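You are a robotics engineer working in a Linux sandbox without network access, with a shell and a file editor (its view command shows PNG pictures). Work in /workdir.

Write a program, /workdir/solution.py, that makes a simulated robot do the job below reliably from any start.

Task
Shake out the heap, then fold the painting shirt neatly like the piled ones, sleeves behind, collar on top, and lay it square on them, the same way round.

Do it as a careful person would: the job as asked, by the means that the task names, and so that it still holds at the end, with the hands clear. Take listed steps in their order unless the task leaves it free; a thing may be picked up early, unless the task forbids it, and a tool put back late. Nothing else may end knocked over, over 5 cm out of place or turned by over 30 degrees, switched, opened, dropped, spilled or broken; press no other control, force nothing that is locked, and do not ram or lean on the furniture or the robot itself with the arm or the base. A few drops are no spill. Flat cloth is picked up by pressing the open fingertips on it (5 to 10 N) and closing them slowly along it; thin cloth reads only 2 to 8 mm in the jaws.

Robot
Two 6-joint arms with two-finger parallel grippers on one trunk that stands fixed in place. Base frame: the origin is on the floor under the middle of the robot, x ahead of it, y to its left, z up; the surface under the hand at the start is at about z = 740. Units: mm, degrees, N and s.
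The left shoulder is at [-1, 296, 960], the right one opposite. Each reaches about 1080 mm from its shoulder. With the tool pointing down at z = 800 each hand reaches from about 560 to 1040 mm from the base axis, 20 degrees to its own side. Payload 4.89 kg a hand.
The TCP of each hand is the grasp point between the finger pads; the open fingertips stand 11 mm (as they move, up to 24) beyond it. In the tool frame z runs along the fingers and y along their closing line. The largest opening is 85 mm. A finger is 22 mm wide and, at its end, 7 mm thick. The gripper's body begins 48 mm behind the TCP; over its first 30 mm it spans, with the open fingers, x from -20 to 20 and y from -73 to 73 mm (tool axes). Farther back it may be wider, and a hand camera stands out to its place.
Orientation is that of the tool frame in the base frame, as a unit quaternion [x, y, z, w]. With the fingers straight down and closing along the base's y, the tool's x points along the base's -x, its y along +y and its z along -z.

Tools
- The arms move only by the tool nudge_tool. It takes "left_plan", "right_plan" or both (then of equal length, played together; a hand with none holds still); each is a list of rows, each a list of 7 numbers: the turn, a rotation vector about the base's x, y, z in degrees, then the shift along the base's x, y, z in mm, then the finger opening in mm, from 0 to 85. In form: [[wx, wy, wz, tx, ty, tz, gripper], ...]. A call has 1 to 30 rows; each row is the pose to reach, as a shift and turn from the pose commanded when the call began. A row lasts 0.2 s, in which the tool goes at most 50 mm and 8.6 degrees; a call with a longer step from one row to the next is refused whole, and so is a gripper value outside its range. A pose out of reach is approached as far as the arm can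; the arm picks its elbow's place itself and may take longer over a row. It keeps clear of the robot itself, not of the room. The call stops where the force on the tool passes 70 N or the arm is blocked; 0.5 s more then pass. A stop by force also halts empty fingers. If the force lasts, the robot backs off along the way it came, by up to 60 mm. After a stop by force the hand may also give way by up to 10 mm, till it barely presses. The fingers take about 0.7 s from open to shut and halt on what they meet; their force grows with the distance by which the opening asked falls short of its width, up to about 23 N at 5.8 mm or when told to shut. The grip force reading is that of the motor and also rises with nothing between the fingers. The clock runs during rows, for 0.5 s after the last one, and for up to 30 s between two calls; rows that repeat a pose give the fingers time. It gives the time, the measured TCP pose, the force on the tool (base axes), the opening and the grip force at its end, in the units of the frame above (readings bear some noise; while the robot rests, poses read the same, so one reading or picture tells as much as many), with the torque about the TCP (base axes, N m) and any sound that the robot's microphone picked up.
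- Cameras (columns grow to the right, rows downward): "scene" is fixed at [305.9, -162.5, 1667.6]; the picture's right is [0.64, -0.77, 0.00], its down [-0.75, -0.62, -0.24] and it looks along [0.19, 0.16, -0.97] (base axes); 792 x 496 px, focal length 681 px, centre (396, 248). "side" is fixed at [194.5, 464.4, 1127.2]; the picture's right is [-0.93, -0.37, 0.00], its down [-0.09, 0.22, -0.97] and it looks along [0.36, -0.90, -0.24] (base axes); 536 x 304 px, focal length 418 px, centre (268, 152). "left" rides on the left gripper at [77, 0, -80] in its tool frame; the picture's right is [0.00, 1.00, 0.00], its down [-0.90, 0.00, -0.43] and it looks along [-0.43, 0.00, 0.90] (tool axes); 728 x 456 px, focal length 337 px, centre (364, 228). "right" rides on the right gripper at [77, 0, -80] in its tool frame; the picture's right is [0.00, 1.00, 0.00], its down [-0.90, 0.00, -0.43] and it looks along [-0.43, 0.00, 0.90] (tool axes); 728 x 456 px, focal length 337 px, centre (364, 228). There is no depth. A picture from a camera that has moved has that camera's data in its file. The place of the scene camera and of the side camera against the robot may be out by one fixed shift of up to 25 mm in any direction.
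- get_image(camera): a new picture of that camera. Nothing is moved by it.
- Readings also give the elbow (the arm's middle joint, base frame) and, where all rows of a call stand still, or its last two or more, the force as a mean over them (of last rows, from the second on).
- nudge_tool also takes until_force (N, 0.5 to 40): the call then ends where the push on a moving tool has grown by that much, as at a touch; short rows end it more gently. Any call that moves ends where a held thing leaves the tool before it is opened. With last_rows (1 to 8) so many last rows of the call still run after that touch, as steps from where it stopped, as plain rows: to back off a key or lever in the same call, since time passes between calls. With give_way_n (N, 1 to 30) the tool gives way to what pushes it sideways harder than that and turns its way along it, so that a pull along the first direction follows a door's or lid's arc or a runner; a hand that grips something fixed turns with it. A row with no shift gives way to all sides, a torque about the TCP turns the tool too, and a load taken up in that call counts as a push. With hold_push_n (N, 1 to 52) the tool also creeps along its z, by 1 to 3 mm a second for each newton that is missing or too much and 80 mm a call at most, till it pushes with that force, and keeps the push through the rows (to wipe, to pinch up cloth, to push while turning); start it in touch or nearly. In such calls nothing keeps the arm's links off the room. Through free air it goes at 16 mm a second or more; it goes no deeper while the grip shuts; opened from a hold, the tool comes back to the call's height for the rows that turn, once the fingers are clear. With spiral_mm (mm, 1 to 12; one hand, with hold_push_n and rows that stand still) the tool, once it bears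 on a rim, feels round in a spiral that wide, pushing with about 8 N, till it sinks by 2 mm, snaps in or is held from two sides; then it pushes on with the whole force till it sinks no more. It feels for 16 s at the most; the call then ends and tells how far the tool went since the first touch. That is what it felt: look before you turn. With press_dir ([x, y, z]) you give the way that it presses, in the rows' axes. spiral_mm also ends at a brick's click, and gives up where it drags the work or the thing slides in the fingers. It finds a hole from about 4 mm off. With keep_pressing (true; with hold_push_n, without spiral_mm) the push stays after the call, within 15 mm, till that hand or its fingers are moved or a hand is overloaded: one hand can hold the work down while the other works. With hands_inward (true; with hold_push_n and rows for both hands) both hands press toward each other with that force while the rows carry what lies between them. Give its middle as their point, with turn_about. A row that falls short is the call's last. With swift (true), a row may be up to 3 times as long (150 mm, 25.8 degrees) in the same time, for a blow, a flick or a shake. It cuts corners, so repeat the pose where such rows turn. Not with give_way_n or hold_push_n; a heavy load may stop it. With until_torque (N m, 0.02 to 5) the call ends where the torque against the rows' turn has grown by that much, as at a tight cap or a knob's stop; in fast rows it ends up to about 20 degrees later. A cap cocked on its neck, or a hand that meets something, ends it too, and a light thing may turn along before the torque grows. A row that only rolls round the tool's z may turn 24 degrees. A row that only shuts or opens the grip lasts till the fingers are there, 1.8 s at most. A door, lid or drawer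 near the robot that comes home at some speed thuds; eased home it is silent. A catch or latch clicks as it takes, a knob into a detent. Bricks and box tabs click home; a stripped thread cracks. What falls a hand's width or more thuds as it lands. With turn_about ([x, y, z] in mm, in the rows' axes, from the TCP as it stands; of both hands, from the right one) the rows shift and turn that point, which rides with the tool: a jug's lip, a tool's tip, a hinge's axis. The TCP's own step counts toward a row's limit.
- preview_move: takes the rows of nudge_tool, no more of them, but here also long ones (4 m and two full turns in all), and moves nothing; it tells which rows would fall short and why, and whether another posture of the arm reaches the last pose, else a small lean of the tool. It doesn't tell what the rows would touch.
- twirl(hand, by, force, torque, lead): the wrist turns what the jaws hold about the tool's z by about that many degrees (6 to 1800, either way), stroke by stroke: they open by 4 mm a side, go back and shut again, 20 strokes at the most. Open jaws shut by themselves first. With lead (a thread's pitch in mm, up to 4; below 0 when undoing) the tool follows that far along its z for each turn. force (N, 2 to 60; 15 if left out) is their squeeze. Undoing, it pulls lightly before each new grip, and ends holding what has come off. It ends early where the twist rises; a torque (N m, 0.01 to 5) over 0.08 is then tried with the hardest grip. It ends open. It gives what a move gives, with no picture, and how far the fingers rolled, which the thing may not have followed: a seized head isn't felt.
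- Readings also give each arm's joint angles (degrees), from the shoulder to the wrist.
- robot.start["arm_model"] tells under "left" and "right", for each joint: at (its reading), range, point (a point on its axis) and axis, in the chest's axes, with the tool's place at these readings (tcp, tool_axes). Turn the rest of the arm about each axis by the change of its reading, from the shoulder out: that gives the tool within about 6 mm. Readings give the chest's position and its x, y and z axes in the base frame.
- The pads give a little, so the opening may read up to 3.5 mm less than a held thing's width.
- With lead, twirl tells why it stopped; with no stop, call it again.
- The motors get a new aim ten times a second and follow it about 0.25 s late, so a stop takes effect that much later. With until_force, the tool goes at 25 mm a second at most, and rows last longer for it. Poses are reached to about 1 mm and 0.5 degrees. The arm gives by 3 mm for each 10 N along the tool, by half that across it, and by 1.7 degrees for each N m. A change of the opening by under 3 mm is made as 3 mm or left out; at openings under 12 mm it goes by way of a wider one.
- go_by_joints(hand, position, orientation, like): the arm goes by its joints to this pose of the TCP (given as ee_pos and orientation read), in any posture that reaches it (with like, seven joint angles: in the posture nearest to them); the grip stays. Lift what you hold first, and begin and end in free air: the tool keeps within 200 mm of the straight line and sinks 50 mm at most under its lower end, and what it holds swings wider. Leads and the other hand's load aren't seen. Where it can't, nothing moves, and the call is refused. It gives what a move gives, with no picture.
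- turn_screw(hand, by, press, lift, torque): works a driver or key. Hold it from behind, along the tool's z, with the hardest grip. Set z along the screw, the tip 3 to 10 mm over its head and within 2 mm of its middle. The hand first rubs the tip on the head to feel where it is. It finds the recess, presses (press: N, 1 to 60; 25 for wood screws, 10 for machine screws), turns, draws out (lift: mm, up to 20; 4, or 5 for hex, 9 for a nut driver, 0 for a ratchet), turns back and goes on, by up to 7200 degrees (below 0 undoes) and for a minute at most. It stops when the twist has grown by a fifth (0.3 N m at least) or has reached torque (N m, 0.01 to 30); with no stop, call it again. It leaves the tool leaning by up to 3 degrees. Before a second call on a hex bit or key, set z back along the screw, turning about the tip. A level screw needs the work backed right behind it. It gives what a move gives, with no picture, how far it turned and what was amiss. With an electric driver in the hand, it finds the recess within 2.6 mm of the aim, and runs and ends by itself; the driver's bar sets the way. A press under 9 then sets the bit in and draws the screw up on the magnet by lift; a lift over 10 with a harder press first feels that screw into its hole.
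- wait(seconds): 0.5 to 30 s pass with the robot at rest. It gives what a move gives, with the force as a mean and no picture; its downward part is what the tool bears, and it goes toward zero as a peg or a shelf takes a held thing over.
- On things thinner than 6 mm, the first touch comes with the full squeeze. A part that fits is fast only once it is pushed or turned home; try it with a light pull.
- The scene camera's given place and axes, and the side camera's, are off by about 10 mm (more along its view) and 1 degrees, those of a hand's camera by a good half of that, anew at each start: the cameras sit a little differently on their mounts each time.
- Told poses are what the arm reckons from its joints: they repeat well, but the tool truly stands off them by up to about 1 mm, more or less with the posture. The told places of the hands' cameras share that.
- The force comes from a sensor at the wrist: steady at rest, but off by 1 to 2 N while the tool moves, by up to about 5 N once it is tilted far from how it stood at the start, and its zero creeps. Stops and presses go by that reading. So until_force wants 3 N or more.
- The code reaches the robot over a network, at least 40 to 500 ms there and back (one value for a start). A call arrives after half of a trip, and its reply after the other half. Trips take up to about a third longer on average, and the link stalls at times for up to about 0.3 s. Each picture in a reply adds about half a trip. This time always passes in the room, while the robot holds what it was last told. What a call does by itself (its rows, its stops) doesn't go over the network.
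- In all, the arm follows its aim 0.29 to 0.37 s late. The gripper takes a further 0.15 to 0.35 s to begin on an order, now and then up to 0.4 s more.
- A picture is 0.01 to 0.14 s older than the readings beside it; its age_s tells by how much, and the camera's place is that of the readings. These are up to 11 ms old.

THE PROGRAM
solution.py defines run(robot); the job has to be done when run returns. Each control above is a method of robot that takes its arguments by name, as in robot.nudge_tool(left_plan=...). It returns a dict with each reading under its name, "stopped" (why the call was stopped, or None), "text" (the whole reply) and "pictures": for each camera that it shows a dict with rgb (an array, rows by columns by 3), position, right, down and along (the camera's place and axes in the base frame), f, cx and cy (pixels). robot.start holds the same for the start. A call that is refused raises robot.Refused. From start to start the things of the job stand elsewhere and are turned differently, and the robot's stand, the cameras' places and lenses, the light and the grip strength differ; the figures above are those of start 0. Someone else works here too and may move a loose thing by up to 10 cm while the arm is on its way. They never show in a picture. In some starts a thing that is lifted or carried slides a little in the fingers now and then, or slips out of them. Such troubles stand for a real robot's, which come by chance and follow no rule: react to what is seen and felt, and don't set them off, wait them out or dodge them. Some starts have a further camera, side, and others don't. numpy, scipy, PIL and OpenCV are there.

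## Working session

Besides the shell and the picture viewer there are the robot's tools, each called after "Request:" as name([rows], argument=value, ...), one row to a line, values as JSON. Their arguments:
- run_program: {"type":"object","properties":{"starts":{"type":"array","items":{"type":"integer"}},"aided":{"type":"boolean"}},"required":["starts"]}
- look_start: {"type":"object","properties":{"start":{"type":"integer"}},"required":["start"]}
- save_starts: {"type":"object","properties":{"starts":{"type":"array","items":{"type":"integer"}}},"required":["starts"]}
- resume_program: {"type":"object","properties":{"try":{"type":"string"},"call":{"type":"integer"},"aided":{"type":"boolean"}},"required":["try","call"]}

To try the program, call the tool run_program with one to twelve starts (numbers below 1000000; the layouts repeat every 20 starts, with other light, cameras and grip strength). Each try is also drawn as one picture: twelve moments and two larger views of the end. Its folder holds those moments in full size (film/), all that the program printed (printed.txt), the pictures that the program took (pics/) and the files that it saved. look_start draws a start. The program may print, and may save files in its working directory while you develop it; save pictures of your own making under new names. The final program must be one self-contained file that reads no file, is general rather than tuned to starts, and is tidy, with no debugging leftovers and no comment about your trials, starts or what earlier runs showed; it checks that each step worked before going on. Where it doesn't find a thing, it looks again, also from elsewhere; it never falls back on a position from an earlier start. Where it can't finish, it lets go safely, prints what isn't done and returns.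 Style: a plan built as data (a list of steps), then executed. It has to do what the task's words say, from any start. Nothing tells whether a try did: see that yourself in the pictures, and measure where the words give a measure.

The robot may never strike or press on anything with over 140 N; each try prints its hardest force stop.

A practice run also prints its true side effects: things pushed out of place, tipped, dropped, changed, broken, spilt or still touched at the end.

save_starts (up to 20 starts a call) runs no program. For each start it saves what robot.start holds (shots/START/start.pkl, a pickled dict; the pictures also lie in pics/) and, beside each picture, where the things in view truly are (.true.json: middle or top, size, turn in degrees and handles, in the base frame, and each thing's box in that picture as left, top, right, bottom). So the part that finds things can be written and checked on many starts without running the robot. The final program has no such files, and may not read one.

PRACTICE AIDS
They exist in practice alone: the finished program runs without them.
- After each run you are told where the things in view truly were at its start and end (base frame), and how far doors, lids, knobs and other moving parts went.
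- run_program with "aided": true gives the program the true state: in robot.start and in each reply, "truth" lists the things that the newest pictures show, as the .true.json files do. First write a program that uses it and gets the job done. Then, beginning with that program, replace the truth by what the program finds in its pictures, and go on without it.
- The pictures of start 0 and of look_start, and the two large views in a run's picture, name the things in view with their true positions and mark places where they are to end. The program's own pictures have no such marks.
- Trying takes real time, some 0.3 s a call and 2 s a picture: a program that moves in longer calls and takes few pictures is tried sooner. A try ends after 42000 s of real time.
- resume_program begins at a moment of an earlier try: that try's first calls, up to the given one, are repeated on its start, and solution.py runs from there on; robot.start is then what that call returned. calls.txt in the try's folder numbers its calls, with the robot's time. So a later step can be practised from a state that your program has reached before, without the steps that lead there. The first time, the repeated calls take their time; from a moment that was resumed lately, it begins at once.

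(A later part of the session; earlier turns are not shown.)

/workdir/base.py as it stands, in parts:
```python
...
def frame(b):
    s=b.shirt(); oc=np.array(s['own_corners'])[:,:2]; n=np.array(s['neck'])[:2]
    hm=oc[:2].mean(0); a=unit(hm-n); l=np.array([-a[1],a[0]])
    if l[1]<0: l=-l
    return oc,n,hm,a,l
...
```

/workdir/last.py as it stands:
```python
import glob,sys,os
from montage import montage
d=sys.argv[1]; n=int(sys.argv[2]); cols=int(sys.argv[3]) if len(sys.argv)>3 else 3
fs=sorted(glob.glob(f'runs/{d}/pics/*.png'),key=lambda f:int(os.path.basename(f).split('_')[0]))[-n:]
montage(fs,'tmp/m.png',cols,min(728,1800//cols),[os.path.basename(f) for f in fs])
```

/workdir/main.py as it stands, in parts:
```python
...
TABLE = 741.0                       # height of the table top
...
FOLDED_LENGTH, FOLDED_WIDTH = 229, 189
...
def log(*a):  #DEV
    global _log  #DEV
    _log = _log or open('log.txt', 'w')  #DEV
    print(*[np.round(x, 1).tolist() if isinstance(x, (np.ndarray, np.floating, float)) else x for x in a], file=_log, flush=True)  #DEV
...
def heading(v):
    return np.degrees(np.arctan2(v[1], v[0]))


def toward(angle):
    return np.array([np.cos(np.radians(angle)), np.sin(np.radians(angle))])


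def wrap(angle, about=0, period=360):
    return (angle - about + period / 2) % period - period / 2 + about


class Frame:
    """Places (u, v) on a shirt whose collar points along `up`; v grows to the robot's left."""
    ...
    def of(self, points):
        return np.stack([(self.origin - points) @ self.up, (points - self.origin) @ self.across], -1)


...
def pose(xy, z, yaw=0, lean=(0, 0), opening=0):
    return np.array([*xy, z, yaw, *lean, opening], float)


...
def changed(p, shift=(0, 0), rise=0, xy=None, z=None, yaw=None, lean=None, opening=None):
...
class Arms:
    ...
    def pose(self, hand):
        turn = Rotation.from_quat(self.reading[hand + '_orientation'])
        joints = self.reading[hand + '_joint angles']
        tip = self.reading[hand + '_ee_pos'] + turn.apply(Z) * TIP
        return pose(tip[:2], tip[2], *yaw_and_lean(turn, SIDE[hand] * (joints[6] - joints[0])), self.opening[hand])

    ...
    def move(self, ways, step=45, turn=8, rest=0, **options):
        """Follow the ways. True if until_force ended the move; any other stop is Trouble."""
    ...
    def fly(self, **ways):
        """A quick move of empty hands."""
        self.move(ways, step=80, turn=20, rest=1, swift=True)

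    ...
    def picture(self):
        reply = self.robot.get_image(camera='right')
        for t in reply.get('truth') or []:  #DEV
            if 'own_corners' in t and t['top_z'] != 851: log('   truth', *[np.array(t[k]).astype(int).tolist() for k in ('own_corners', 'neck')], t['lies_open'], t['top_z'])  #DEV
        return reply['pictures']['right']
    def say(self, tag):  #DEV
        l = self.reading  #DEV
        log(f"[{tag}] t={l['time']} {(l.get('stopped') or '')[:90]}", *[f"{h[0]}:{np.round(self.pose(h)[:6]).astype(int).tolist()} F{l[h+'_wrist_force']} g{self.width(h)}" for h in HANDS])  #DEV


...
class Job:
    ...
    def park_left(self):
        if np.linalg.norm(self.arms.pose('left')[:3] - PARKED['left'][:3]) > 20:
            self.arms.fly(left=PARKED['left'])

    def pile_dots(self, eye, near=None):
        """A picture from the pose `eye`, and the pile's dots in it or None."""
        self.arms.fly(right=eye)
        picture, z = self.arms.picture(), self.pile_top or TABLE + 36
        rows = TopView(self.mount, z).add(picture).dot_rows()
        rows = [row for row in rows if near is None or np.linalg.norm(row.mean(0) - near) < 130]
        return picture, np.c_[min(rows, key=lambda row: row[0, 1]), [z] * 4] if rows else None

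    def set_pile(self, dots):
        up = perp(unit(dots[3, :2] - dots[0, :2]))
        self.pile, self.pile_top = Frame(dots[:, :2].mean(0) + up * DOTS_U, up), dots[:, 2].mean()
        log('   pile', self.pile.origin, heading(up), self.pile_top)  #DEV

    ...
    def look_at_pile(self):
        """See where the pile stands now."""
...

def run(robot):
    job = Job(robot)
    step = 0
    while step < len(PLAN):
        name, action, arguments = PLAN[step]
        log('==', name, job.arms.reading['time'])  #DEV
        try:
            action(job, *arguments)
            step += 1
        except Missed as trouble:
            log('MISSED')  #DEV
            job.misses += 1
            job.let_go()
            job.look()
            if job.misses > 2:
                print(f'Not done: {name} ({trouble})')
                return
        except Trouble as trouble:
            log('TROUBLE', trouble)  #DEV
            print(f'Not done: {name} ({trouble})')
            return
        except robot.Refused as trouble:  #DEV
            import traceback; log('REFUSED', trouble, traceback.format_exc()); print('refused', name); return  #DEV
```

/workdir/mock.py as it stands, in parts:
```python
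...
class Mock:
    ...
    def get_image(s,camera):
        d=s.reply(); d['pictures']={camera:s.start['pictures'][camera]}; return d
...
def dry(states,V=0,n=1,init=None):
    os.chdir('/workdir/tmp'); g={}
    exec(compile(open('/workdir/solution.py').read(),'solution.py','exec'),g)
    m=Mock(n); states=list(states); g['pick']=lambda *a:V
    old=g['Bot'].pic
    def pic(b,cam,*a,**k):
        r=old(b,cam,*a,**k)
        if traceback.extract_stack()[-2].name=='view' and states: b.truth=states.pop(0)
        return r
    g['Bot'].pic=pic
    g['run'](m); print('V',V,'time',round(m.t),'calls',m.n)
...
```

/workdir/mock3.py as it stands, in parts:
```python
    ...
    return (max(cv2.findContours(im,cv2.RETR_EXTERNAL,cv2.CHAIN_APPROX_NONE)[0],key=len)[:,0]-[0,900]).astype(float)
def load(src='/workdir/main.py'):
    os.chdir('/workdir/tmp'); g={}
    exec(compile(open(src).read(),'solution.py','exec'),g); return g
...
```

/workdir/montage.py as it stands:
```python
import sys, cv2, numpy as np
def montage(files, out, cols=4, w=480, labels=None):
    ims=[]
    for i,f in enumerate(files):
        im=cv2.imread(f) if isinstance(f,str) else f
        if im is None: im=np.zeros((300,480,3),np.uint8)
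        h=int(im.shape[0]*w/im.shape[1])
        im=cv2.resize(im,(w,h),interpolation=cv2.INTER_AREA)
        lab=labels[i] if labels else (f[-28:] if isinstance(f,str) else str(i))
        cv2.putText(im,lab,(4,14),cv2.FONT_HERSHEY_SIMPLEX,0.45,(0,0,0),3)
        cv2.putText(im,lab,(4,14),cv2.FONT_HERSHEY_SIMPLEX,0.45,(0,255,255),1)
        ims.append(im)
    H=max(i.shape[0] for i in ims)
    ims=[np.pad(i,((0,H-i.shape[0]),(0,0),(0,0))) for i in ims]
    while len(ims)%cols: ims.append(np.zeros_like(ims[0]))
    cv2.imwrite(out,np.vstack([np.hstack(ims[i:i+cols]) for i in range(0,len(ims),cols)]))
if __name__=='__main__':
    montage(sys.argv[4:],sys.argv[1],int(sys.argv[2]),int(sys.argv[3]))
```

```bash
cd /workdir && for n in 0 5 16 19 11 18; do echo "-- $n"; grep -E 'error|pushed|SHORT|out of reach|joint angles' runs/025_start$n/log.txt | cut -c1-250; done; cat runs/025_start*/log.txt | grep PV | sort -k2,2n -k3,3n | cut -c4-250
```

```text
-- 0
[pushed] t=29.7  l:[430, 370, 980, 0, 0, 0] F[0.1, 0.4, -0.8] g85.3 r:[497, -585, 757, -74, 12, -43] F[1.5, -5.2, 7.6] g86.1
out error [8.0, -15.0] 1.9
[pushed] t=43.5  l:[430, 370, 980, 0, 0, 0] F[0.6, 0.8, -0.6] g85.3 r:[496, -552, 756, 76, 11, 43] F[1.0, 6.7, 10.1] g85.5
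back error [17.4, 17.7] -1.2
-- 5
[pushed] t=36.4  l:[430, 370, 980, 0, 0, 0] F[0.0, -0.1, 1.1] g85.1 r:[532, -573, 757, -73, 12, -43] F[2.9, -5.9, 5.8] g86.5
out error [5.1, -12.3] -0.2
[pushed] t=52.5  l:[430, 370, 980, 0, 0, 0] F[0.5, -0.2, 0.0] g85.1 r:[530, -600, 757, 67, 18, 41] F[-1.4, 5.9, 15.2] g86.5
back error [11.8, 17.9] -1.1
-- 16
[pushed] t=27.4  l:[430, 370, 980, 0, 0, 0] F[0.8, -0.5, -0.6] g85.2 r:[460, -598, 756, -73, 13, -43] F[1.0, -6.4, 5.6] g86.0
out error [10.7, -13.8] 3.2
[pushed] t=39.6  l:[430, 370, 980, 0, 0, 0] F[0.7, 0.0, -0.7] g85.2 r:[455, -537, 756, 82, 6, 44] F[-1.3, 5.0, 9.4] g85.6
back error [20.4, 16.0] 2.0
-- 19
[pushed] t=44.0  l:[430, 370, 980, 0, 0, 0] F[-0.1, 0.1, 0.0] g85.1 r:[438, -585, 756, -88, 2, -44] F[-3.0, -3.7, 12.7] g85.5
out error [11.2, -13.3] 2.7
[pushed] t=61.9  l:[430, 370, 980, 0, 0, 0] F[-0.2, 0.4, 0.0] g85.1 r:[445, -553, 757, 63, 21, 39] F[2.5, 4.1, 7.6] g85.8
back error [21.0, 16.7] 2.2
-- 11
[pushed] t=32.9  l:[430, 370, 980, 0, 0, 0] F[0.4, -0.6, 0.2] g85.1 r:[435, -571, 755, -105, -12, -43] F[-1.3, -3.0, 8.4] g85.7
out error [8.3, -10.3] 2.9
[pushed] t=47.3  l:[430, 370, 980, 0, 0, 0] F[0.4, -0.2, -0.5] g85.1 r:[479, -459, 755, 60, 22, 39] F[2.8, 3.9, -0.5] g85.7
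back error [19.9, 16.7] -1.7
-- 18
[pushed] t=37.7  l:[430, 370, 980, 0, 0, 0] F[-0.4, 0.0, 0.1] g85.1 r:[443, -634, 755, -64, 20, -41] F[3.6, -2.8, 5.4] g86.0
out error [9.0, -9.9] 2.7
[SHORT] t=47.4  l:[430, 370, 980, 0, 0, 0] F[-0.4, 0.4, 0.3] g85.1 r:[329, -401, 860, 116, -20, 40] F[-1.0, 0.7, 0.6] g85.1
left_joint angles: [-13.4, -17.2, 0.0, 125.0, 108.0, 89.9, -13.4]
right_joint angles: [14.8, -5.2, 0.0, 159.7, 165.4, 134.0, -105.4]
right hand out of reach, approached as far as the arm can: row 2 (row 2: the arm would meet the robot's body; short by 6.0 mm and 0.0 degrees)
0 0 l1,2,3,4,5,6,7,8,9,10,11,12:J3/131 | l1,2,3,4,5,6,7,8,9,10,11,12:J3/180 | l1,2,3,4,5,6,7,8,9,10,11,12:J3/206 | l1,2,3,4,5,6,7,8,9,10,11,12:J3/206 | l1,2,3,4,5,6,7,8,9,10,11,12:J3/226 | l1,2,3,4,5,6,7,8,9,10,11,12:J3/168 | l1,2,3,4,5,6,7,8,9,10
0 10 l1,2,3,4,5,6,7,8,9,10,11,12:J3/79 | l1,2,3,4,5,6,7,8,9,10,11,12:J3/125 | l1,2,3,4,5,6,7,8,9,10,11,12:J3/153 | l1,2,3,4,5,6,7,8,9,10,11,12:J3/153 | l1,2,3,4,5,6,7,8,9,10,11,12:J3/174 | l1,2,3,4,5,6,7,8,9,10,11,12:J3/98 | l1,2,3,4,5,6,7,8,9,10,
0 20 l1,2,3,4,5,6,7,8,9,10,11,12:J3/18 | l1,2,3,4,5,6,7,8,9,10,11,12:J3/59 | l1,2,3,4,5,6,7,8,9,10,11,12:J3/88 | l1,2,3,4,5,6,7,8,9,10,11,12:J3/88 | l1,2,3,4,5,6,7,8,9,10,11,12:J3/111 | l7,8,9,10:J3/25 | l8,9,10:J3/25 | OK
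0 30 l9,10:J3/8 | l9,10:J3/12 | OK | OK | l1,2:J3/23 | OK | OK | OK
0 40 OK | OK | OK | OK | OK | OK | OK | OK
1 0 l1,2,3,4,5,6,7,8,9,10,11,12:J3/7 | l1,2,3,4,5,6,7,8,9,10,11,12:J3/25 | l1,2,3,4,5,6:J3/43 | l1,2,3,4,5,6:J3/43 | l1,2,3,4,5,6,7:J3/65 | OK | OK | OK
1 10 OK | OK | OK | OK | OK | OK | OK | l2,3:arm/5;r3:arm/21
2 0 OK | OK | OK | OK | OK | OK | OK | l3:arm/12;r3:arm/7
3 0 l2,3,4,5,6,7,8,9,10,11,12:J3/52 | l2,3,4,5,6,7,8,9,10,11,12:J3/62 | l1,2,3:J3/8 | l1,2,3:J3/8 | l1,2,3,4:J3/33 | OK | OK | l3:arm/7
3 10 OK | OK | OK | OK | OK | l2,3:arm/5;r3:arm/23 | l2:arm/12;r2:arm/12 | l2,3:arm/37;r2,3:arm/29
4 0 OK | OK | OK | OK | OK | OK | OK | OK
5 0 l1,2,3,4,5,6,7,8,9,10,11,12:J3/185 | l1,2,3,4,5,6,7,8,9,10,11,12:J3/232 | l1,2,3,4,5,6,7,8,9,10,11,12:J3/256 | l1,2,3,4,5,6,7,8,9,10,11,12:J3/256 | l1,2,3,4,5,6,7,8,9,10,11,12:J3/276 | l1,2,3,4,5,6,7,8,9,10,11,12:J3/231 | l1,2,3,4,5,6,7,8,9,10
5 10 l1,2,3,4,5,6,7,8,9,10,11,12:J3/141 | l1,2,3,4,5,6,7,8,9,10,11,12:J3/188 | l1,2,3,4,5,6,7,8,9,10,11,12:J3/213 | l1,2,3,4,5,6,7,8,9,10,11,12:J3/213 | l1,2,3,4,5,6,7,8,9,10,11,12:J3/232 | l1,2,3,4,5,6,7,8,9,10,11,12:J3/177 | l1,2,3,4,5,6,7,8,9,1
5 20 l1,2,3,4,5,6,7,8,9,10,11,12:J3/91 | l1,2,3,4,5,6,7,8,9,10,11,12:J3/137 | l1,2,3,4,5,6,7,8,9,10,11,12:J3/163 | l1,2,3,4,5,6,7,8,9,10,11,12:J3/163 | l1,2,3,4,5,6,7,8,9,10,11,12:J3/183 | l1,2,3,4,5,6,7,8,9,10,11,12:J3/114 | l1,2,3,4,5,6,7,8,9,10
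5 30 l1,2,3,4,5,6,7,8,9,10,11,12:J3/34 | l1,2,3,4,5,6,7,8,9,10,11,12:J3/76 | l1,2,3,4,5,6,7,8,9,10,11,12:J3/101 | l1,2,3,4,5,6,7,8,9,10,11,12:J3/101 | l1,2,3,4,5,6,7,8,9,10,11,12:J3/125 | l1,2,4,5,6,7,8,9,10,11,12:J3/25 | l6,7,8,9,10,11,12:J3/20 |
5 40 l7,8,9,10,11:J3/29 | l5,6,7,8,9,10,11:J3/13 | l1,2:J3/21 | l1,2:J3/21 | l1,2,3:J3/47 | OK | OK | OK
5 50 OK | OK | OK | OK | OK | OK | OK | OK
6 0 l5,6,7,8,9,10,11,12:J3/64 | l1,2,3,4,5,6,7,8,9,10,11,12:J3/9 | l1,2,3,4,5,6,7,8,9,10,11,12:J3/43 | l1,2,3,4,5,6,7,8,9,10,11,12:J3/43 | l1,2,3,4,5,6,7,8,9,10,11,12:J3/69 | l8,9,10:J3/13 | l9,10:J3/12 | OK
6 10 l9,10:J3/10 | l9,10:J3/12 | OK | OK | l1:J3/5 | OK | OK | OK
6 20 OK | OK | OK | OK | OK | OK | OK | OK
7 0 l7,8,9,10,11,12:J3/20 | l6,7,8,9,10,11,12:J3/29 | OK | OK | l1,2,3,4:J3/22 | OK | OK | OK
7 10 l2,3:arm/17;r2,3:arm/10 | OK | OK | l3:arm/19 | OK | l3:arm/7 | l3:arm/12 | l2,3:arm/19;r2,3:arm/9
8 0 l8,9,10:J3/19 | l7,8,9,10:J3/13 | OK | OK | l1,2:J3/21 | OK | OK | OK
8 10 OK | OK | OK | OK | OK | OK | OK | l3:arm/17
9 0 l3,4:arm/27;r2,3:arm/26 | OK | OK | OK | OK | l2,3:arm/6;r3:arm/23 | l2,3:arm/20;r2,3:arm/4 | l2:arm/22;r2:arm/22
10 0 l4,5,6,7,8,9,10,11,12:J3/27 | l1,2,3,4,5,6,7,8,9,10,11,12:J3/33 | l1,2,3,4,5,6,7,8,9,10,11,12:J3/65 | l1,2,3,4,5,6,7,8,9,10,11,12:J3/65 | l1,2,3,4,5,6,7,8,9,10,11,12:J3/89 | l1,2,4,5,6,7,8,9,10,11,12:J3/18 | l6,7,8,9,10,11,12:J3/39 | l7,8,9,1
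10 10 l7,8,9,10,11,12:J3/39 | l5,6,7,8,9,10,11,12:J3/23 | l1,10:J3/7 | l1,10:J3/7 | l1,2,3,4,5,10:J3/33 | OK | OK | OK
10 20 OK | OK | OK | OK | OK | OK | OK | OK
11 0 l1,2,3,4,5,6,7,8,9,10,11,12:J3/49 | l1,2,3,4,5,6,7,8,9,10,11,12:J3/107 | l1,2,3,4,5,6,7,8,9,10,11,12:J3/134 | l1,2,3,4,5,6,7,8,9,10,11,12:J3/134 | l1,2,3,4,5,6,7,8,9,10,11,12:J3/155 | l1,2,3,4,5,6,7,8,9,10,11,12:J3/111 | l1,2,3,4,5,6,7,8,9,10
11 10 l1,2,3,4,5,6,7,8,9,10,11,12:J3/8 | l1,2,3,4,5,6,7,8,9,10,11,12:J3/68 | l1,2,3,4,5,6,7,8,9,10,11,12:J3/96 | l1,2,3,4,5,6,7,8,9,10,11,12:J3/96 | l1,2,3,4,5,6,7,8,9,10,11,12:J3/117 | l1,2,3,4,5,6,7,8,9,10,11,12:J3/65 | l1,2,4,5,6,7,8,9,10,11,12
11 20 l5,6,7,8,9,10,11,12:J3/67 | l1,2,3,4,5,6,7,8,9,10,11,12:J3/23 | l1,2,3,4,5,6,7,8,9,10,11,12:J3/52 | l1,2,3,4,5,6,7,8,9,10,11,12:J3/52 | l1,2,3,4,5,6,7,8,9,10,11,12:J3/74 | l1,6,7,8,9,10,11:J3/8 | l8,9,10,11:J3/38 | l10:J3/20
11 30 l8,9,10,11,12:J3/27 | l7,8,9,10,11,12:J3/19 | OK | OK | l1,2:J3/23 | OK | OK | OK
11 40 OK | OK | OK | OK | OK | OK | OK | OK
12 0 l7,8,9,10,11,12:J3/5 | l7,8,9,10,11,12:J3/38 | OK | OK | l1,2:J3/21 | OK | OK | OK
12 10 OK | OK | OK | OK | OK | OK | OK | OK
13 0 l3:arm/11 | OK | OK | OK | OK | OK | l2,3:arm/28;r2,3:arm/19 | l2:arm/32;r2:arm/32
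14 0 OK | OK | OK | OK | OK | OK | OK | OK
15 0 OK | OK | OK | OK | OK | OK | OK | OK
16 0 l1,2,3,4,5,6,7,8,9,10,11,12:J3/100 | l1,2,3,4,5,6,7,8,9,10,11,12:J3/148 | l1,2,3,4,5,6,7,8,9,10,11,12:J3/175 | l1,2,3,4,5,6,7,8,9,10,11,12:J3/175 | l1,2,3,4,5,6,7,8,9,10,11,12:J3/196 | l1,2,3,4,5,6,7,8,9,10,11,12:J3/120 | l1,2,3,4,5,6,7,8,9,1
16 10 l1,2,3,4,5,6,7,8,9,10,11,12:J3/39 | l1,2,3,4,5,6,7,8,9,10,11,12:J3/84 | l1,2,3,4,5,6,7,8,9,10,11,12:J3/112 | l1,2,3,4,5,6,7,8,9,10,11,12:J3/112 | l1,2,3,4,5,6,7,8,9,10,11,12:J3/135 | l1,2,3,4,5,6,7,8,9,10,11,12:J3/26 | l5,6,7,8,9,10,11,12:J3
16 20 l2,5,6,7,8,9,10,11,12:J3/11 | l2,4,5,6,7,8,9,10,11,12:J3/52 | l1,2,3,4:J3/24 | l1,2,3,4:J3/24 | l1,2,3,4,5:J3/51 | OK | OK | OK
16 30 OK | OK | OK | OK | OK | OK | OK | OK
17 0 OK | OK | OK | OK | OK | OK | OK | l2,3:arm/27;r2,3:arm/19
19 0 l1,2,3,4,5,6,7,8,9,10,11,12:J3/107 | l1,2,3,4,5,6,7,8,9,10,11,12:J3/161 | l1,2,3,4,5,6,7,8,9,10,11,12:J3/190 | l1,2,3,4,5,6,7,8,9,10,11,12:J3/190 | l1,2,3,4,5,6,7,8,9,10,11,12:J3/211 | l1,2,3,4,5,6,7,8,9,10,11,12:J3/161 | l1,2,3,4,5,6,7,8,9,1
19 10 l1,2,3,4,5,6,7,8,9,10,11,12:J3/59 | l1,2,3,4,5,6,7,8,9,10,11,12:J3/116 | l1,2,3,4,5,6,7,8,9,10,11,12:J3/145 | l1,2,3,4,5,6,7,8,9,10,11,12:J3/145 | l1,2,3,4,5,6,7,8,9,10,11,12:J3/167 | l1,2,3,4,5,6,7,8,9,10,11,12:J3/104 | l1,2,3,4,5,6,7,8,9,1
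19 20 l1,2,3,4,5,6,7,8,9,10,11,12:J3/5 | l1,2,3,4,5,6,7,8,9,10,11,12:J3/61 | l1,2,3,4,5,6,7,8,9,10,11,12:J3/91 | l1,2,3,4,5,6,7,8,9,10,11,12:J3/91 | l1,2,3,4,5,6,7,8,9,10,11,12:J3/115 | l1,2,3,4,5,6,7,8,9,10,11,12:J3/33 | l5,6,7,8,9,10,11,12:J3/37
19 30 l5,6,7,8,9,10,11,12:J3/10 | l4,5,6,7,8,9,10,11,12:J3/8 | l1,2,3,4,10:J3/24 | l1,2,3,4,10:J3/24 | l1,2,3,4,5,6,7,10:J3/51 | OK | OK | OK
19 40 OK | OK | OK | OK | OK | OK | OK | OK
```

```bash
cd /workdir && for n in 0 5 19; do echo "-- $n"; grep -E 'ready|pushed' runs/025_start$n/log.txt | cut -c1-8,70-250; done; python last.py 025_start0 6 3
```

```text
-- 0
[ready] [438, -786, 754, -104, -11, -44] F[0.4, -0.4, -0.4] g85.3
[pushed]:[497, -585, 757, -74, 12, -43] F[1.5, -5.2, 7.6] g86.1
[ready] [430, -352, 755, 106, -13, 43] F[1.2, 0.3, 0.9] g85.3
[pushed]:[496, -552, 756, 76, 11, 43] F[1.0, 6.7, 10.1] g85.5
-- 5
[ready] :[437, -821, 754, -113, -17, -42] F[-0.2, -0.9, -2.8] g85.1
[pushed]:[532, -573, 757, -73, 12, -43] F[2.9, -5.9, 5.8] g86.5
[ready] r:[464, -343, 754, 107, -13, 43] F[-3.7, 0.2, 5.6] g85.1
[pushed]:[530, -600, 757, 67, 18, 41] F[-1.4, 5.9, 15.2] g86.5
-- 19
[ready] :[334, -767, 755, -117, -21, -40] F[-0.5, 0.4, 2.3] g85.1
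[pushed]:[438, -585, 756, -88, 2, -44] F[-3.0, -3.7, 12.7] g85.5
[ready] 426, -343, 754, 93, -2, 45] F[1.7, -0.4, -1.7] g85.1
[pushed]:[445, -553, 757, 63, 21, 39] F[2.5, 4.1, 7.6] g85.8
```

View /workdir/tmp/m.png

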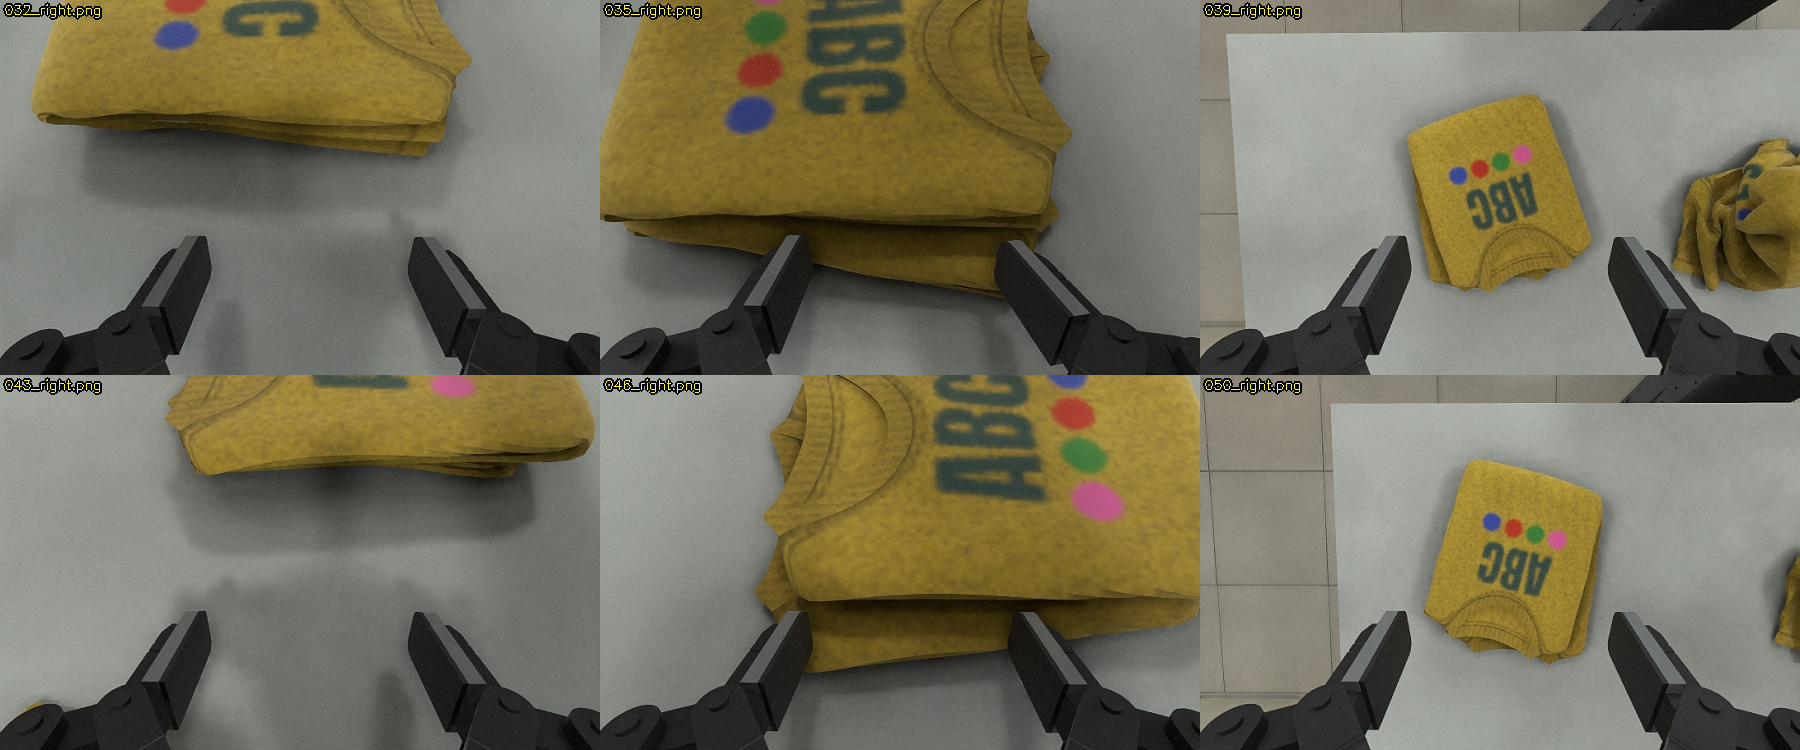

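```bash
cd /workdir && cat > exp_prev.py <<'E'

def swung(pile, angle, radius=300):
    pivot, up = pile.at(FOLDED_LENGTH / 2 + radius, 0), toward(heading(pile.up) + angle)
    return Frame(pivot + up * (FOLDED_LENGTH / 2 + radius), up)

def push(job, angle, lean, opening, aside):
    arms, side = job.arms, -np.sign(angle)
    short = 13 * (opening / 85) ** 2
    def pusher(share, gap, rise=0):
        pile = swung(job.pile, angle * share)
        out = pile.across * side
        s, c = np.sin(np.radians(lean)), np.cos(np.radians(lean))
        return pose(pile.at(FOLDED_LENGTH / 2 - aside, side * (FOLDED_WIDTH / 2 + 11 * c - short * s + gap)), TABLE + 3 + 11 * s - short * c + rise, heading(pile.up) + 90 * side, out * lean, opening)
    arms.fly(right=[changed(arms.pose('right'), z=max(960, arms.pose('right')[2])), pusher(0, 50, 170)])
    arms.move({'right': [pusher(0, 40, 30), pusher(0, 35)]})
    arms.say('ready')
    arms.move({'right': [pusher(s, 0) for s in np.linspace(0, 1, 7)]}, step=14, rest=1)
    arms.say('pushed'); arms.picture()
    arms.move({'right': [pusher(1, 40, 10), pusher(1, 50, 170)]})

def drag(job, target, force, yaw, step):
    arms, pile = job.arms, job.pile
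    def at(frame, rise):
        return pose(frame.at(FOLDED_LENGTH / 2, 0), 782 - 13 + rise, heading(frame.up) + yaw, opening=85)
    arms.fly(right=[changed(arms.pose('right'), z=max(960, arms.pose('right')[2])), at(pile, 80)])
    arms.move({'right': at(pile, 5)})
    arms.move({'right': arms.pose('right')}, rest=2, hold_push_n=force, press_dir=[0, 0, -1])
    arms.say('ready')
    arms.move({'right': changed(at(target, 0), z=arms.pose('right')[2])}, step=step, turn=3, rest=1, hold_push_n=force, press_dir=[0, 0, -1])
    arms.say('pushed')
    arms.move({'right': changed(arms.pose('right'), rise=80)})

def truth(job, frame):
    for t in job.arms.robot.get_image(camera='right').get('truth') or []:
        if 'folded' in t['name']:
            log('   T', t['centre'][2], frame.of(np.array(t['centre'][:2])) - (114.5, 0), wrap(t['yaw'] + 90 - heading(frame.up)))

def run(robot):
    job = Job(robot); arms = job.arms
    k = [0, 5, 16, 19, 20, 25, 36, 39, 40, 45, 56, 59].index(job.n)
    for eye in ((490, -620),):
        job.park_left()
        job.set_pile(job.pile_dots(pose(eye, 1120, lean=(15, 0), opening=85))[1])
    for t in robot.get_image(camera='right')['truth']:
        if 'folded' in t['name'] and t['centre'][2] > 765:
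            up = toward(t['yaw'] + 90); job.pile = Frame(np.array(t['centre'][:2]) + up * 114.5, up); job.pile_top = 775
    old = job.pile
    truth(job, old)
    angle = (30, 40, 25, 30)[k % 4]
    want = swung(old, angle)
    try:
        for goal, a in ((want, angle), (old, -angle)):
            if k < 7:
                v = [(3, 90, 10), (6, 90, 10), (10, 90, 10), (15, 90, 10), (6, 0, 20), (10, 0, 20), (20, 0, 10)][k]
                drag(job, goal, *v)
            else:
                v = [(45, 85, 25), (30, 85, 25), (15, 85, 25), (45, 85, 0), (0, 85, 25)][k - 7]
                push(job, a, *v)
            log('variant', v)
            job.pile = goal
            job.look_at_pile()
            truth(job, goal)
            job.pile = goal
    except Trouble as t:
        log('TROUBLE', t)
E
python - <<'E'
s=open('/workdir/main.py').read()
s=s[:s.index('def run(robot):')]+open('/workdir/exp_prev.py').read()
open('/workdir/solution.py','w').write(s)
E
python -c "import ast;ast.parse(open('/workdir/solution.py').read())"
```

```text
(no output)
```

Request:
run_program(starts=[0,5,16,19,20,25,36,39,40,45,56,59], aided=true)

```text
start 0: the program ran to its end; ended at 29 s after 23 calls; force stops 0; side effects: none; picture: runs/026_start0/film.png
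truly, at the start (base frame, mm): yellow painting shirt middle [467.0, -179.0, 772.0], its own corners (two of the hem, then the upper outer ends) [[546.0, -174.0, 741.0], [474.0, -183.0, 741.0], [418.0, -81.0, 741.0], [522.0, -256.0, 741.0]], the middle of its top edge [383.0, -157.0, 745.0], 20% lying open; folded painting shirt middle [446.0, -648.0, 771.0], turned -104.0 degrees; folded painting shirt middle [456.0, -648.0, 750.0], turned -107.0 degrees
truly, at the end (base frame, mm): yellow painting shirt middle [467.0, -179.0, 772.0], its own corners (two of the hem, then the upper outer ends) [[546.0, -174.0, 741.0], [474.0, -183.0, 741.0], [418.0, -81.0, 741.0], [522.0, -256.0, 741.0]], the middle of its top edge [383.0, -157.0, 745.0], 20% lying open; folded painting shirt middle [465.0, -643.0, 771.0], turned -99.0 degrees; folded painting shirt middle [475.0, -647.0, 750.0], turned -101.0 degrees

start 5: the program ran to its end; ended at 36 s after 23 calls; force stops 0; side effects: none; picture: runs/026_start5/film.png
truly, at the start (base frame, mm): yellow painting shirt middle [473.0, -211.0, 772.0], its own corners (two of the hem, then the upper outer ends) [[394.0, -215.0, 741.0], [466.0, -207.0, 741.0], [523.0, -309.0, 741.0], [418.0, -134.0, 741.0]], the middle of its top edge [557.0, -233.0, 745.0], 20% lying open; folded painting shirt middle [466.0, -688.0, 771.0], turned -114.0 degrees; folded painting shirt middle [475.0, -684.0, 750.0], turned -117.0 degrees
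truly, at the end (base frame, mm): yellow painting shirt middle [473.0, -211.0, 772.0], its own corners (two of the hem, then the upper outer ends) [[394.0, -215.0, 741.0], [466.0, -207.0, 741.0], [523.0, -309.0, 741.0], [418.0, -134.0, 741.0]], the middle of its top edge [557.0, -233.0, 745.0], 20% lying open; folded painting shirt middle [477.0, -688.0, 771.0], turned -112.0 degrees; folded painting shirt middle [487.0, -684.0, 750.0], turned -114.0 degrees

start 16: the program ran to its end; ended at 28 s after 23 calls; force stops 0; side effects: none; picture: runs/026_start16/film.png
truly, at the start (base frame, mm): yellow painting shirt middle [417.0, -129.0, 772.0], its own corners (two of the hem, then the upper outer ends) [[496.0, -125.0, 741.0], [424.0, -133.0, 741.0], [368.0, -31.0, 741.0], [472.0, -206.0, 741.0]], the middle of its top edge [333.0, -107.0, 745.0], 20% lying open; folded painting shirt middle [416.0, -637.0, 771.0], turned -98.0 degrees; folded painting shirt middle [426.0, -640.0, 750.0], turned -101.0 degrees
truly, at the end (base frame, mm): yellow painting shirt middle [417.0, -129.0, 772.0], its own corners (two of the hem, then the upper outer ends) [[496.0, -125.0, 741.0], [424.0, -133.0, 741.0], [368.0, -31.0, 741.0], [472.0, -206.0, 741.0]], the middle of its top edge [333.0, -107.0, 745.0], 20% lying open; folded painting shirt middle [419.0, -635.0, 771.0], turned -98.0 degrees; folded painting shirt middle [429.0, -638.0, 750.0], turned -101.0 degrees

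start 19: the program ran to its end; ended at 40 s after 23 calls; force stops 0; side effects: none; picture: runs/026_start19/film.png
truly, at the start (base frame, mm): yellow painting shirt middle [417.0, -229.0, 772.0], its own corners (two of the hem, then the upper outer ends) [[496.0, -225.0, 741.0], [424.0, -233.0, 741.0], [368.0, -131.0, 741.0], [472.0, -306.0, 741.0]], the middle of its top edge [333.0, -207.0, 745.0], 20% lying open; folded painting shirt middle [374.0, -635.0, 771.0], turned -118.0 degrees; folded painting shirt middle [382.0, -632.0, 750.0], turned -120.0 degrees
truly, at the end (base frame, mm): yellow painting shirt middle [417.0, -229.0, 772.0], its own corners (two of the hem, then the upper outer ends) [[496.0, -225.0, 741.0], [424.0, -233.0, 741.0], [368.0, -131.0, 741.0], [472.0, -306.0, 741.0]], the middle of its top edge [333.0, -207.0, 745.0], 20% lying open; folded painting shirt middle [374.0, -637.0, 771.0], turned -117.0 degrees; folded painting shirt middle [382.0, -633.0, 750.0], turned -120.0 degrees

start 20: the program ran to its end; ended at 25 s after 23 calls; force stops 0; side effects: none; picture: runs/026_start20/film.png
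truly, at the start (base frame, mm): yellow painting shirt middle [467.0, -179.0, 772.0], its own corners (two of the hem, then the upper outer ends) [[546.0, -174.0, 741.0], [474.0, -183.0, 741.0], [418.0, -81.0, 741.0], [522.0, -256.0, 741.0]], the middle of its top edge [383.0, -157.0, 745.0], 20% lying open; folded painting shirt middle [446.0, -648.0, 771.0], turned -104.0 degrees; folded painting shirt middle [456.0, -648.0, 750.0], turned -107.0 degrees
truly, at the end (base frame, mm): yellow painting shirt middle [467.0, -179.0, 772.0], its own corners (two of the hem, then the upper outer ends) [[546.0, -174.0, 741.0], [474.0, -183.0, 741.0], [418.0, -81.0, 741.0], [522.0, -256.0, 741.0]], the middle of its top edge [383.0, -157.0, 745.0], 20% lying open; folded painting shirt middle [455.0, -641.0, 771.0], turned -103.0 degrees; folded painting shirt middle [465.0, -642.0, 750.0], turned -106.0 degrees

start 25: the program ran to its end; ended at 35 s after 23 calls; force stops 0; side effects: none; picture: runs/026_start25/film.png
truly, at the start (base frame, mm): yellow painting shirt middle [473.0, -211.0, 772.0], its own corners (two of the hem, then the upper outer ends) [[394.0, -215.0, 741.0], [466.0, -207.0, 741.0], [523.0, -309.0, 741.0], [418.0, -134.0, 741.0]], the middle of its top edge [557.0, -233.0, 745.0], 20% lying open; folded painting shirt middle [466.0, -688.0, 771.0], turned -114.0 degrees; folded painting shirt middle [475.0, -684.0, 750.0], turned -117.0 degrees
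truly, at the end (base frame, mm): yellow painting shirt middle [473.0, -211.0, 772.0], its own corners (two of the hem, then the upper outer ends) [[394.0, -215.0, 741.0], [466.0, -207.0, 741.0], [523.0, -309.0, 741.0], [418.0, -134.0, 741.0]], the middle of its top edge [557.0, -233.0, 745.0], 20% lying open; folded painting shirt middle [473.0, -689.0, 771.0], turned -114.0 degrees; folded painting shirt middle [483.0, -684.0, 750.0], turned -116.0 degrees

start 36: the program ran to its end; ended at 32 s after 23 calls; force stops 0; side effects: none; picture: runs/026_start36/film.png
truly, at the start (base frame, mm): yellow painting shirt middle [417.0, -129.0, 772.0], its own corners (two of the hem, then the upper outer ends) [[496.0, -124.0, 741.0], [424.0, -133.0, 741.0], [368.0, -31.0, 741.0], [472.0, -206.0, 741.0]], the middle of its top edge [333.0, -107.0, 745.0], 20% lying open; folded painting shirt middle [416.0, -636.0, 771.0], turned -98.0 degrees; folded painting shirt middle [426.0, -640.0, 750.0], turned -101.0 degrees
truly, at the end (base frame, mm): yellow painting shirt middle [417.0, -129.0, 772.0], its own corners (two of the hem, then the upper outer ends) [[496.0, -124.0, 741.0], [424.0, -133.0, 741.0], [368.0, -31.0, 741.0], [472.0, -206.0, 741.0]], the middle of its top edge [333.0, -107.0, 745.0], 20% lying open; folded painting shirt middle [417.0, -640.0, 771.0], turned -99.0 degrees; folded painting shirt middle [427.0, -643.0, 750.0], turned -101.0 degrees

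start 39: the program ran to its end; ended at 36 s after 23 calls; force stops 0; side effects: none; picture: runs/026_start39/film.png
truly, at the start (base frame, mm): yellow painting shirt middle [417.0, -229.0, 772.0], its own corners (two of the hem, then the upper outer ends) [[496.0, -224.0, 741.0], [424.0, -233.0, 741.0], [368.0, -131.0, 741.0], [472.0, -306.0, 741.0]], the middle of its top edge [333.0, -207.0, 745.0], 20% lying open; folded painting shirt middle [374.0, -635.0, 771.0], turned -118.0 degrees; folded painting shirt middle [383.0, -632.0, 750.0], turned -120.0 degrees
truly, at the end (base frame, mm): yellow painting shirt middle [418.0, -236.0, 765.0], its own corners (two of the hem, then the upper outer ends) [[497.0, -225.0, 741.0], [425.0, -232.0, 741.0], [368.0, -132.0, 741.0], [472.0, -306.0, 741.0]], the middle of its top edge [332.0, -206.0, 745.0], 20% lying open; folded painting shirt middle [366.0, -622.0, 771.0], turned -121.0 degrees; folded painting shirt middle [380.0, -618.0, 750.0], turned -117.0 degrees

start 40: the program ran to its end; ended at 31 s after 23 calls; force stops 0; side effects: none; picture: runs/026_start40/film.png
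truly, at the start (base frame, mm): yellow painting shirt middle [467.0, -179.0, 772.0], its own corners (two of the hem, then the upper outer ends) [[546.0, -174.0, 741.0], [474.0, -183.0, 741.0], [418.0, -81.0, 741.0], [522.0, -256.0, 741.0]], the middle of its top edge [383.0, -157.0, 745.0], 20% lying open; folded painting shirt middle [446.0, -648.0, 771.0], turned -104.0 degrees; folded painting shirt middle [456.0, -648.0, 750.0], turned -107.0 degrees
truly, at the end (base frame, mm): yellow painting shirt middle [467.0, -179.0, 772.0], its own corners (two of the hem, then the upper outer ends) [[546.0, -174.0, 741.0], [474.0, -183.0, 741.0], [418.0, -81.0, 741.0], [522.0, -256.0, 741.0]], the middle of its top edge [383.0, -157.0, 745.0], 20% lying open; folded painting shirt middle [438.0, -645.0, 771.0], turned -101.0 degrees; folded painting shirt middle [451.0, -646.0, 750.0], turned -98.0 degrees

start 45: the program ran to its end; ended at 36 s after 23 calls; force stops 0; side effects: none; picture: runs/026_start45/film.png
truly, at the start (base frame, mm): yellow painting shirt middle [473.0, -211.0, 772.0], its own corners (two of the hem, then the upper outer ends) [[394.0, -215.0, 741.0], [466.0, -207.0, 741.0], [523.0, -309.0, 741.0], [418.0, -134.0, 741.0]], the middle of its top edge [557.0, -233.0, 745.0], 20% lying open; folded painting shirt middle [466.0, -688.0, 771.0], turned -114.0 degrees; folded painting shirt middle [475.0, -684.0, 750.0], turned -117.0 degrees
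truly, at the end (base frame, mm): yellow painting shirt middle [473.0, -211.0, 772.0], its own corners (two of the hem, then the upper outer ends) [[394.0, -215.0, 741.0], [466.0, -207.0, 741.0], [522.0, -308.0, 741.0], [418.0, -134.0, 741.0]], the middle of its top edge [557.0, -233.0, 745.0], 20% lying open; folded painting shirt middle [457.0, -683.0, 771.0], turned -116.0 degrees; folded painting shirt middle [464.0, -680.0, 750.0], turned -117.0 degrees

start 56: the program ran to its end; ended at 39 s after 23 calls; force stops 0; side effects: none; picture: runs/026_start56/film.png
truly, at the start (base frame, mm): yellow painting shirt middle [417.0, -129.0, 772.0], its own corners (two of the hem, then the upper outer ends) [[496.0, -124.0, 741.0], [424.0, -133.0, 741.0], [368.0, -31.0, 741.0], [472.0, -206.0, 741.0]], the middle of its top edge [333.0, -107.0, 745.0], 20% lying open; folded painting shirt middle [416.0, -636.0, 771.0], turned -98.0 degrees; folded painting shirt middle [426.0, -640.0, 750.0], turned -101.0 degrees
truly, at the end (base frame, mm): yellow painting shirt middle [417.0, -129.0, 772.0], its own corners (two of the hem, then the upper outer ends) [[496.0, -124.0, 741.0], [424.0, -133.0, 741.0], [368.0, -31.0, 741.0], [472.0, -206.0, 741.0]], the middle of its top edge [333.0, -107.0, 745.0], 20% lying open; folded painting shirt middle [400.0, -627.0, 771.0], turned -101.0 degrees; folded painting shirt middle [411.0, -633.0, 750.0], turned -99.0 degrees

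start 59: the program ran to its end; ended at 31 s after 23 calls; force stops 0; side effects: none; picture: runs/026_start59/film.png
truly, at the start (base frame, mm): yellow painting shirt middle [417.0, -229.0, 772.0], its own corners (two of the hem, then the upper outer ends) [[496.0, -224.0, 741.0], [424.0, -233.0, 741.0], [368.0, -131.0, 741.0], [472.0, -306.0, 741.0]], the middle of its top edge [333.0, -207.0, 745.0], 20% lying open; folded painting shirt middle [374.0, -635.0, 771.0], turned -118.0 degrees; folded painting shirt middle [383.0, -632.0, 750.0], turned -120.0 degrees
truly, at the end (base frame, mm): yellow painting shirt middle [417.0, -229.0, 772.0], its own corners (two of the hem, then the upper outer ends) [[496.0, -224.0, 741.0], [424.0, -233.0, 741.0], [368.0, -131.0, 741.0], [472.0, -306.0, 741.0]], the middle of its top edge [333.0, -207.0, 745.0], 20% lying open; folded painting shirt middle [362.0, -625.0, 771.0], turned -120.0 degrees; folded painting shirt middle [369.0, -627.0, 750.0], turned -121.0 degrees
```

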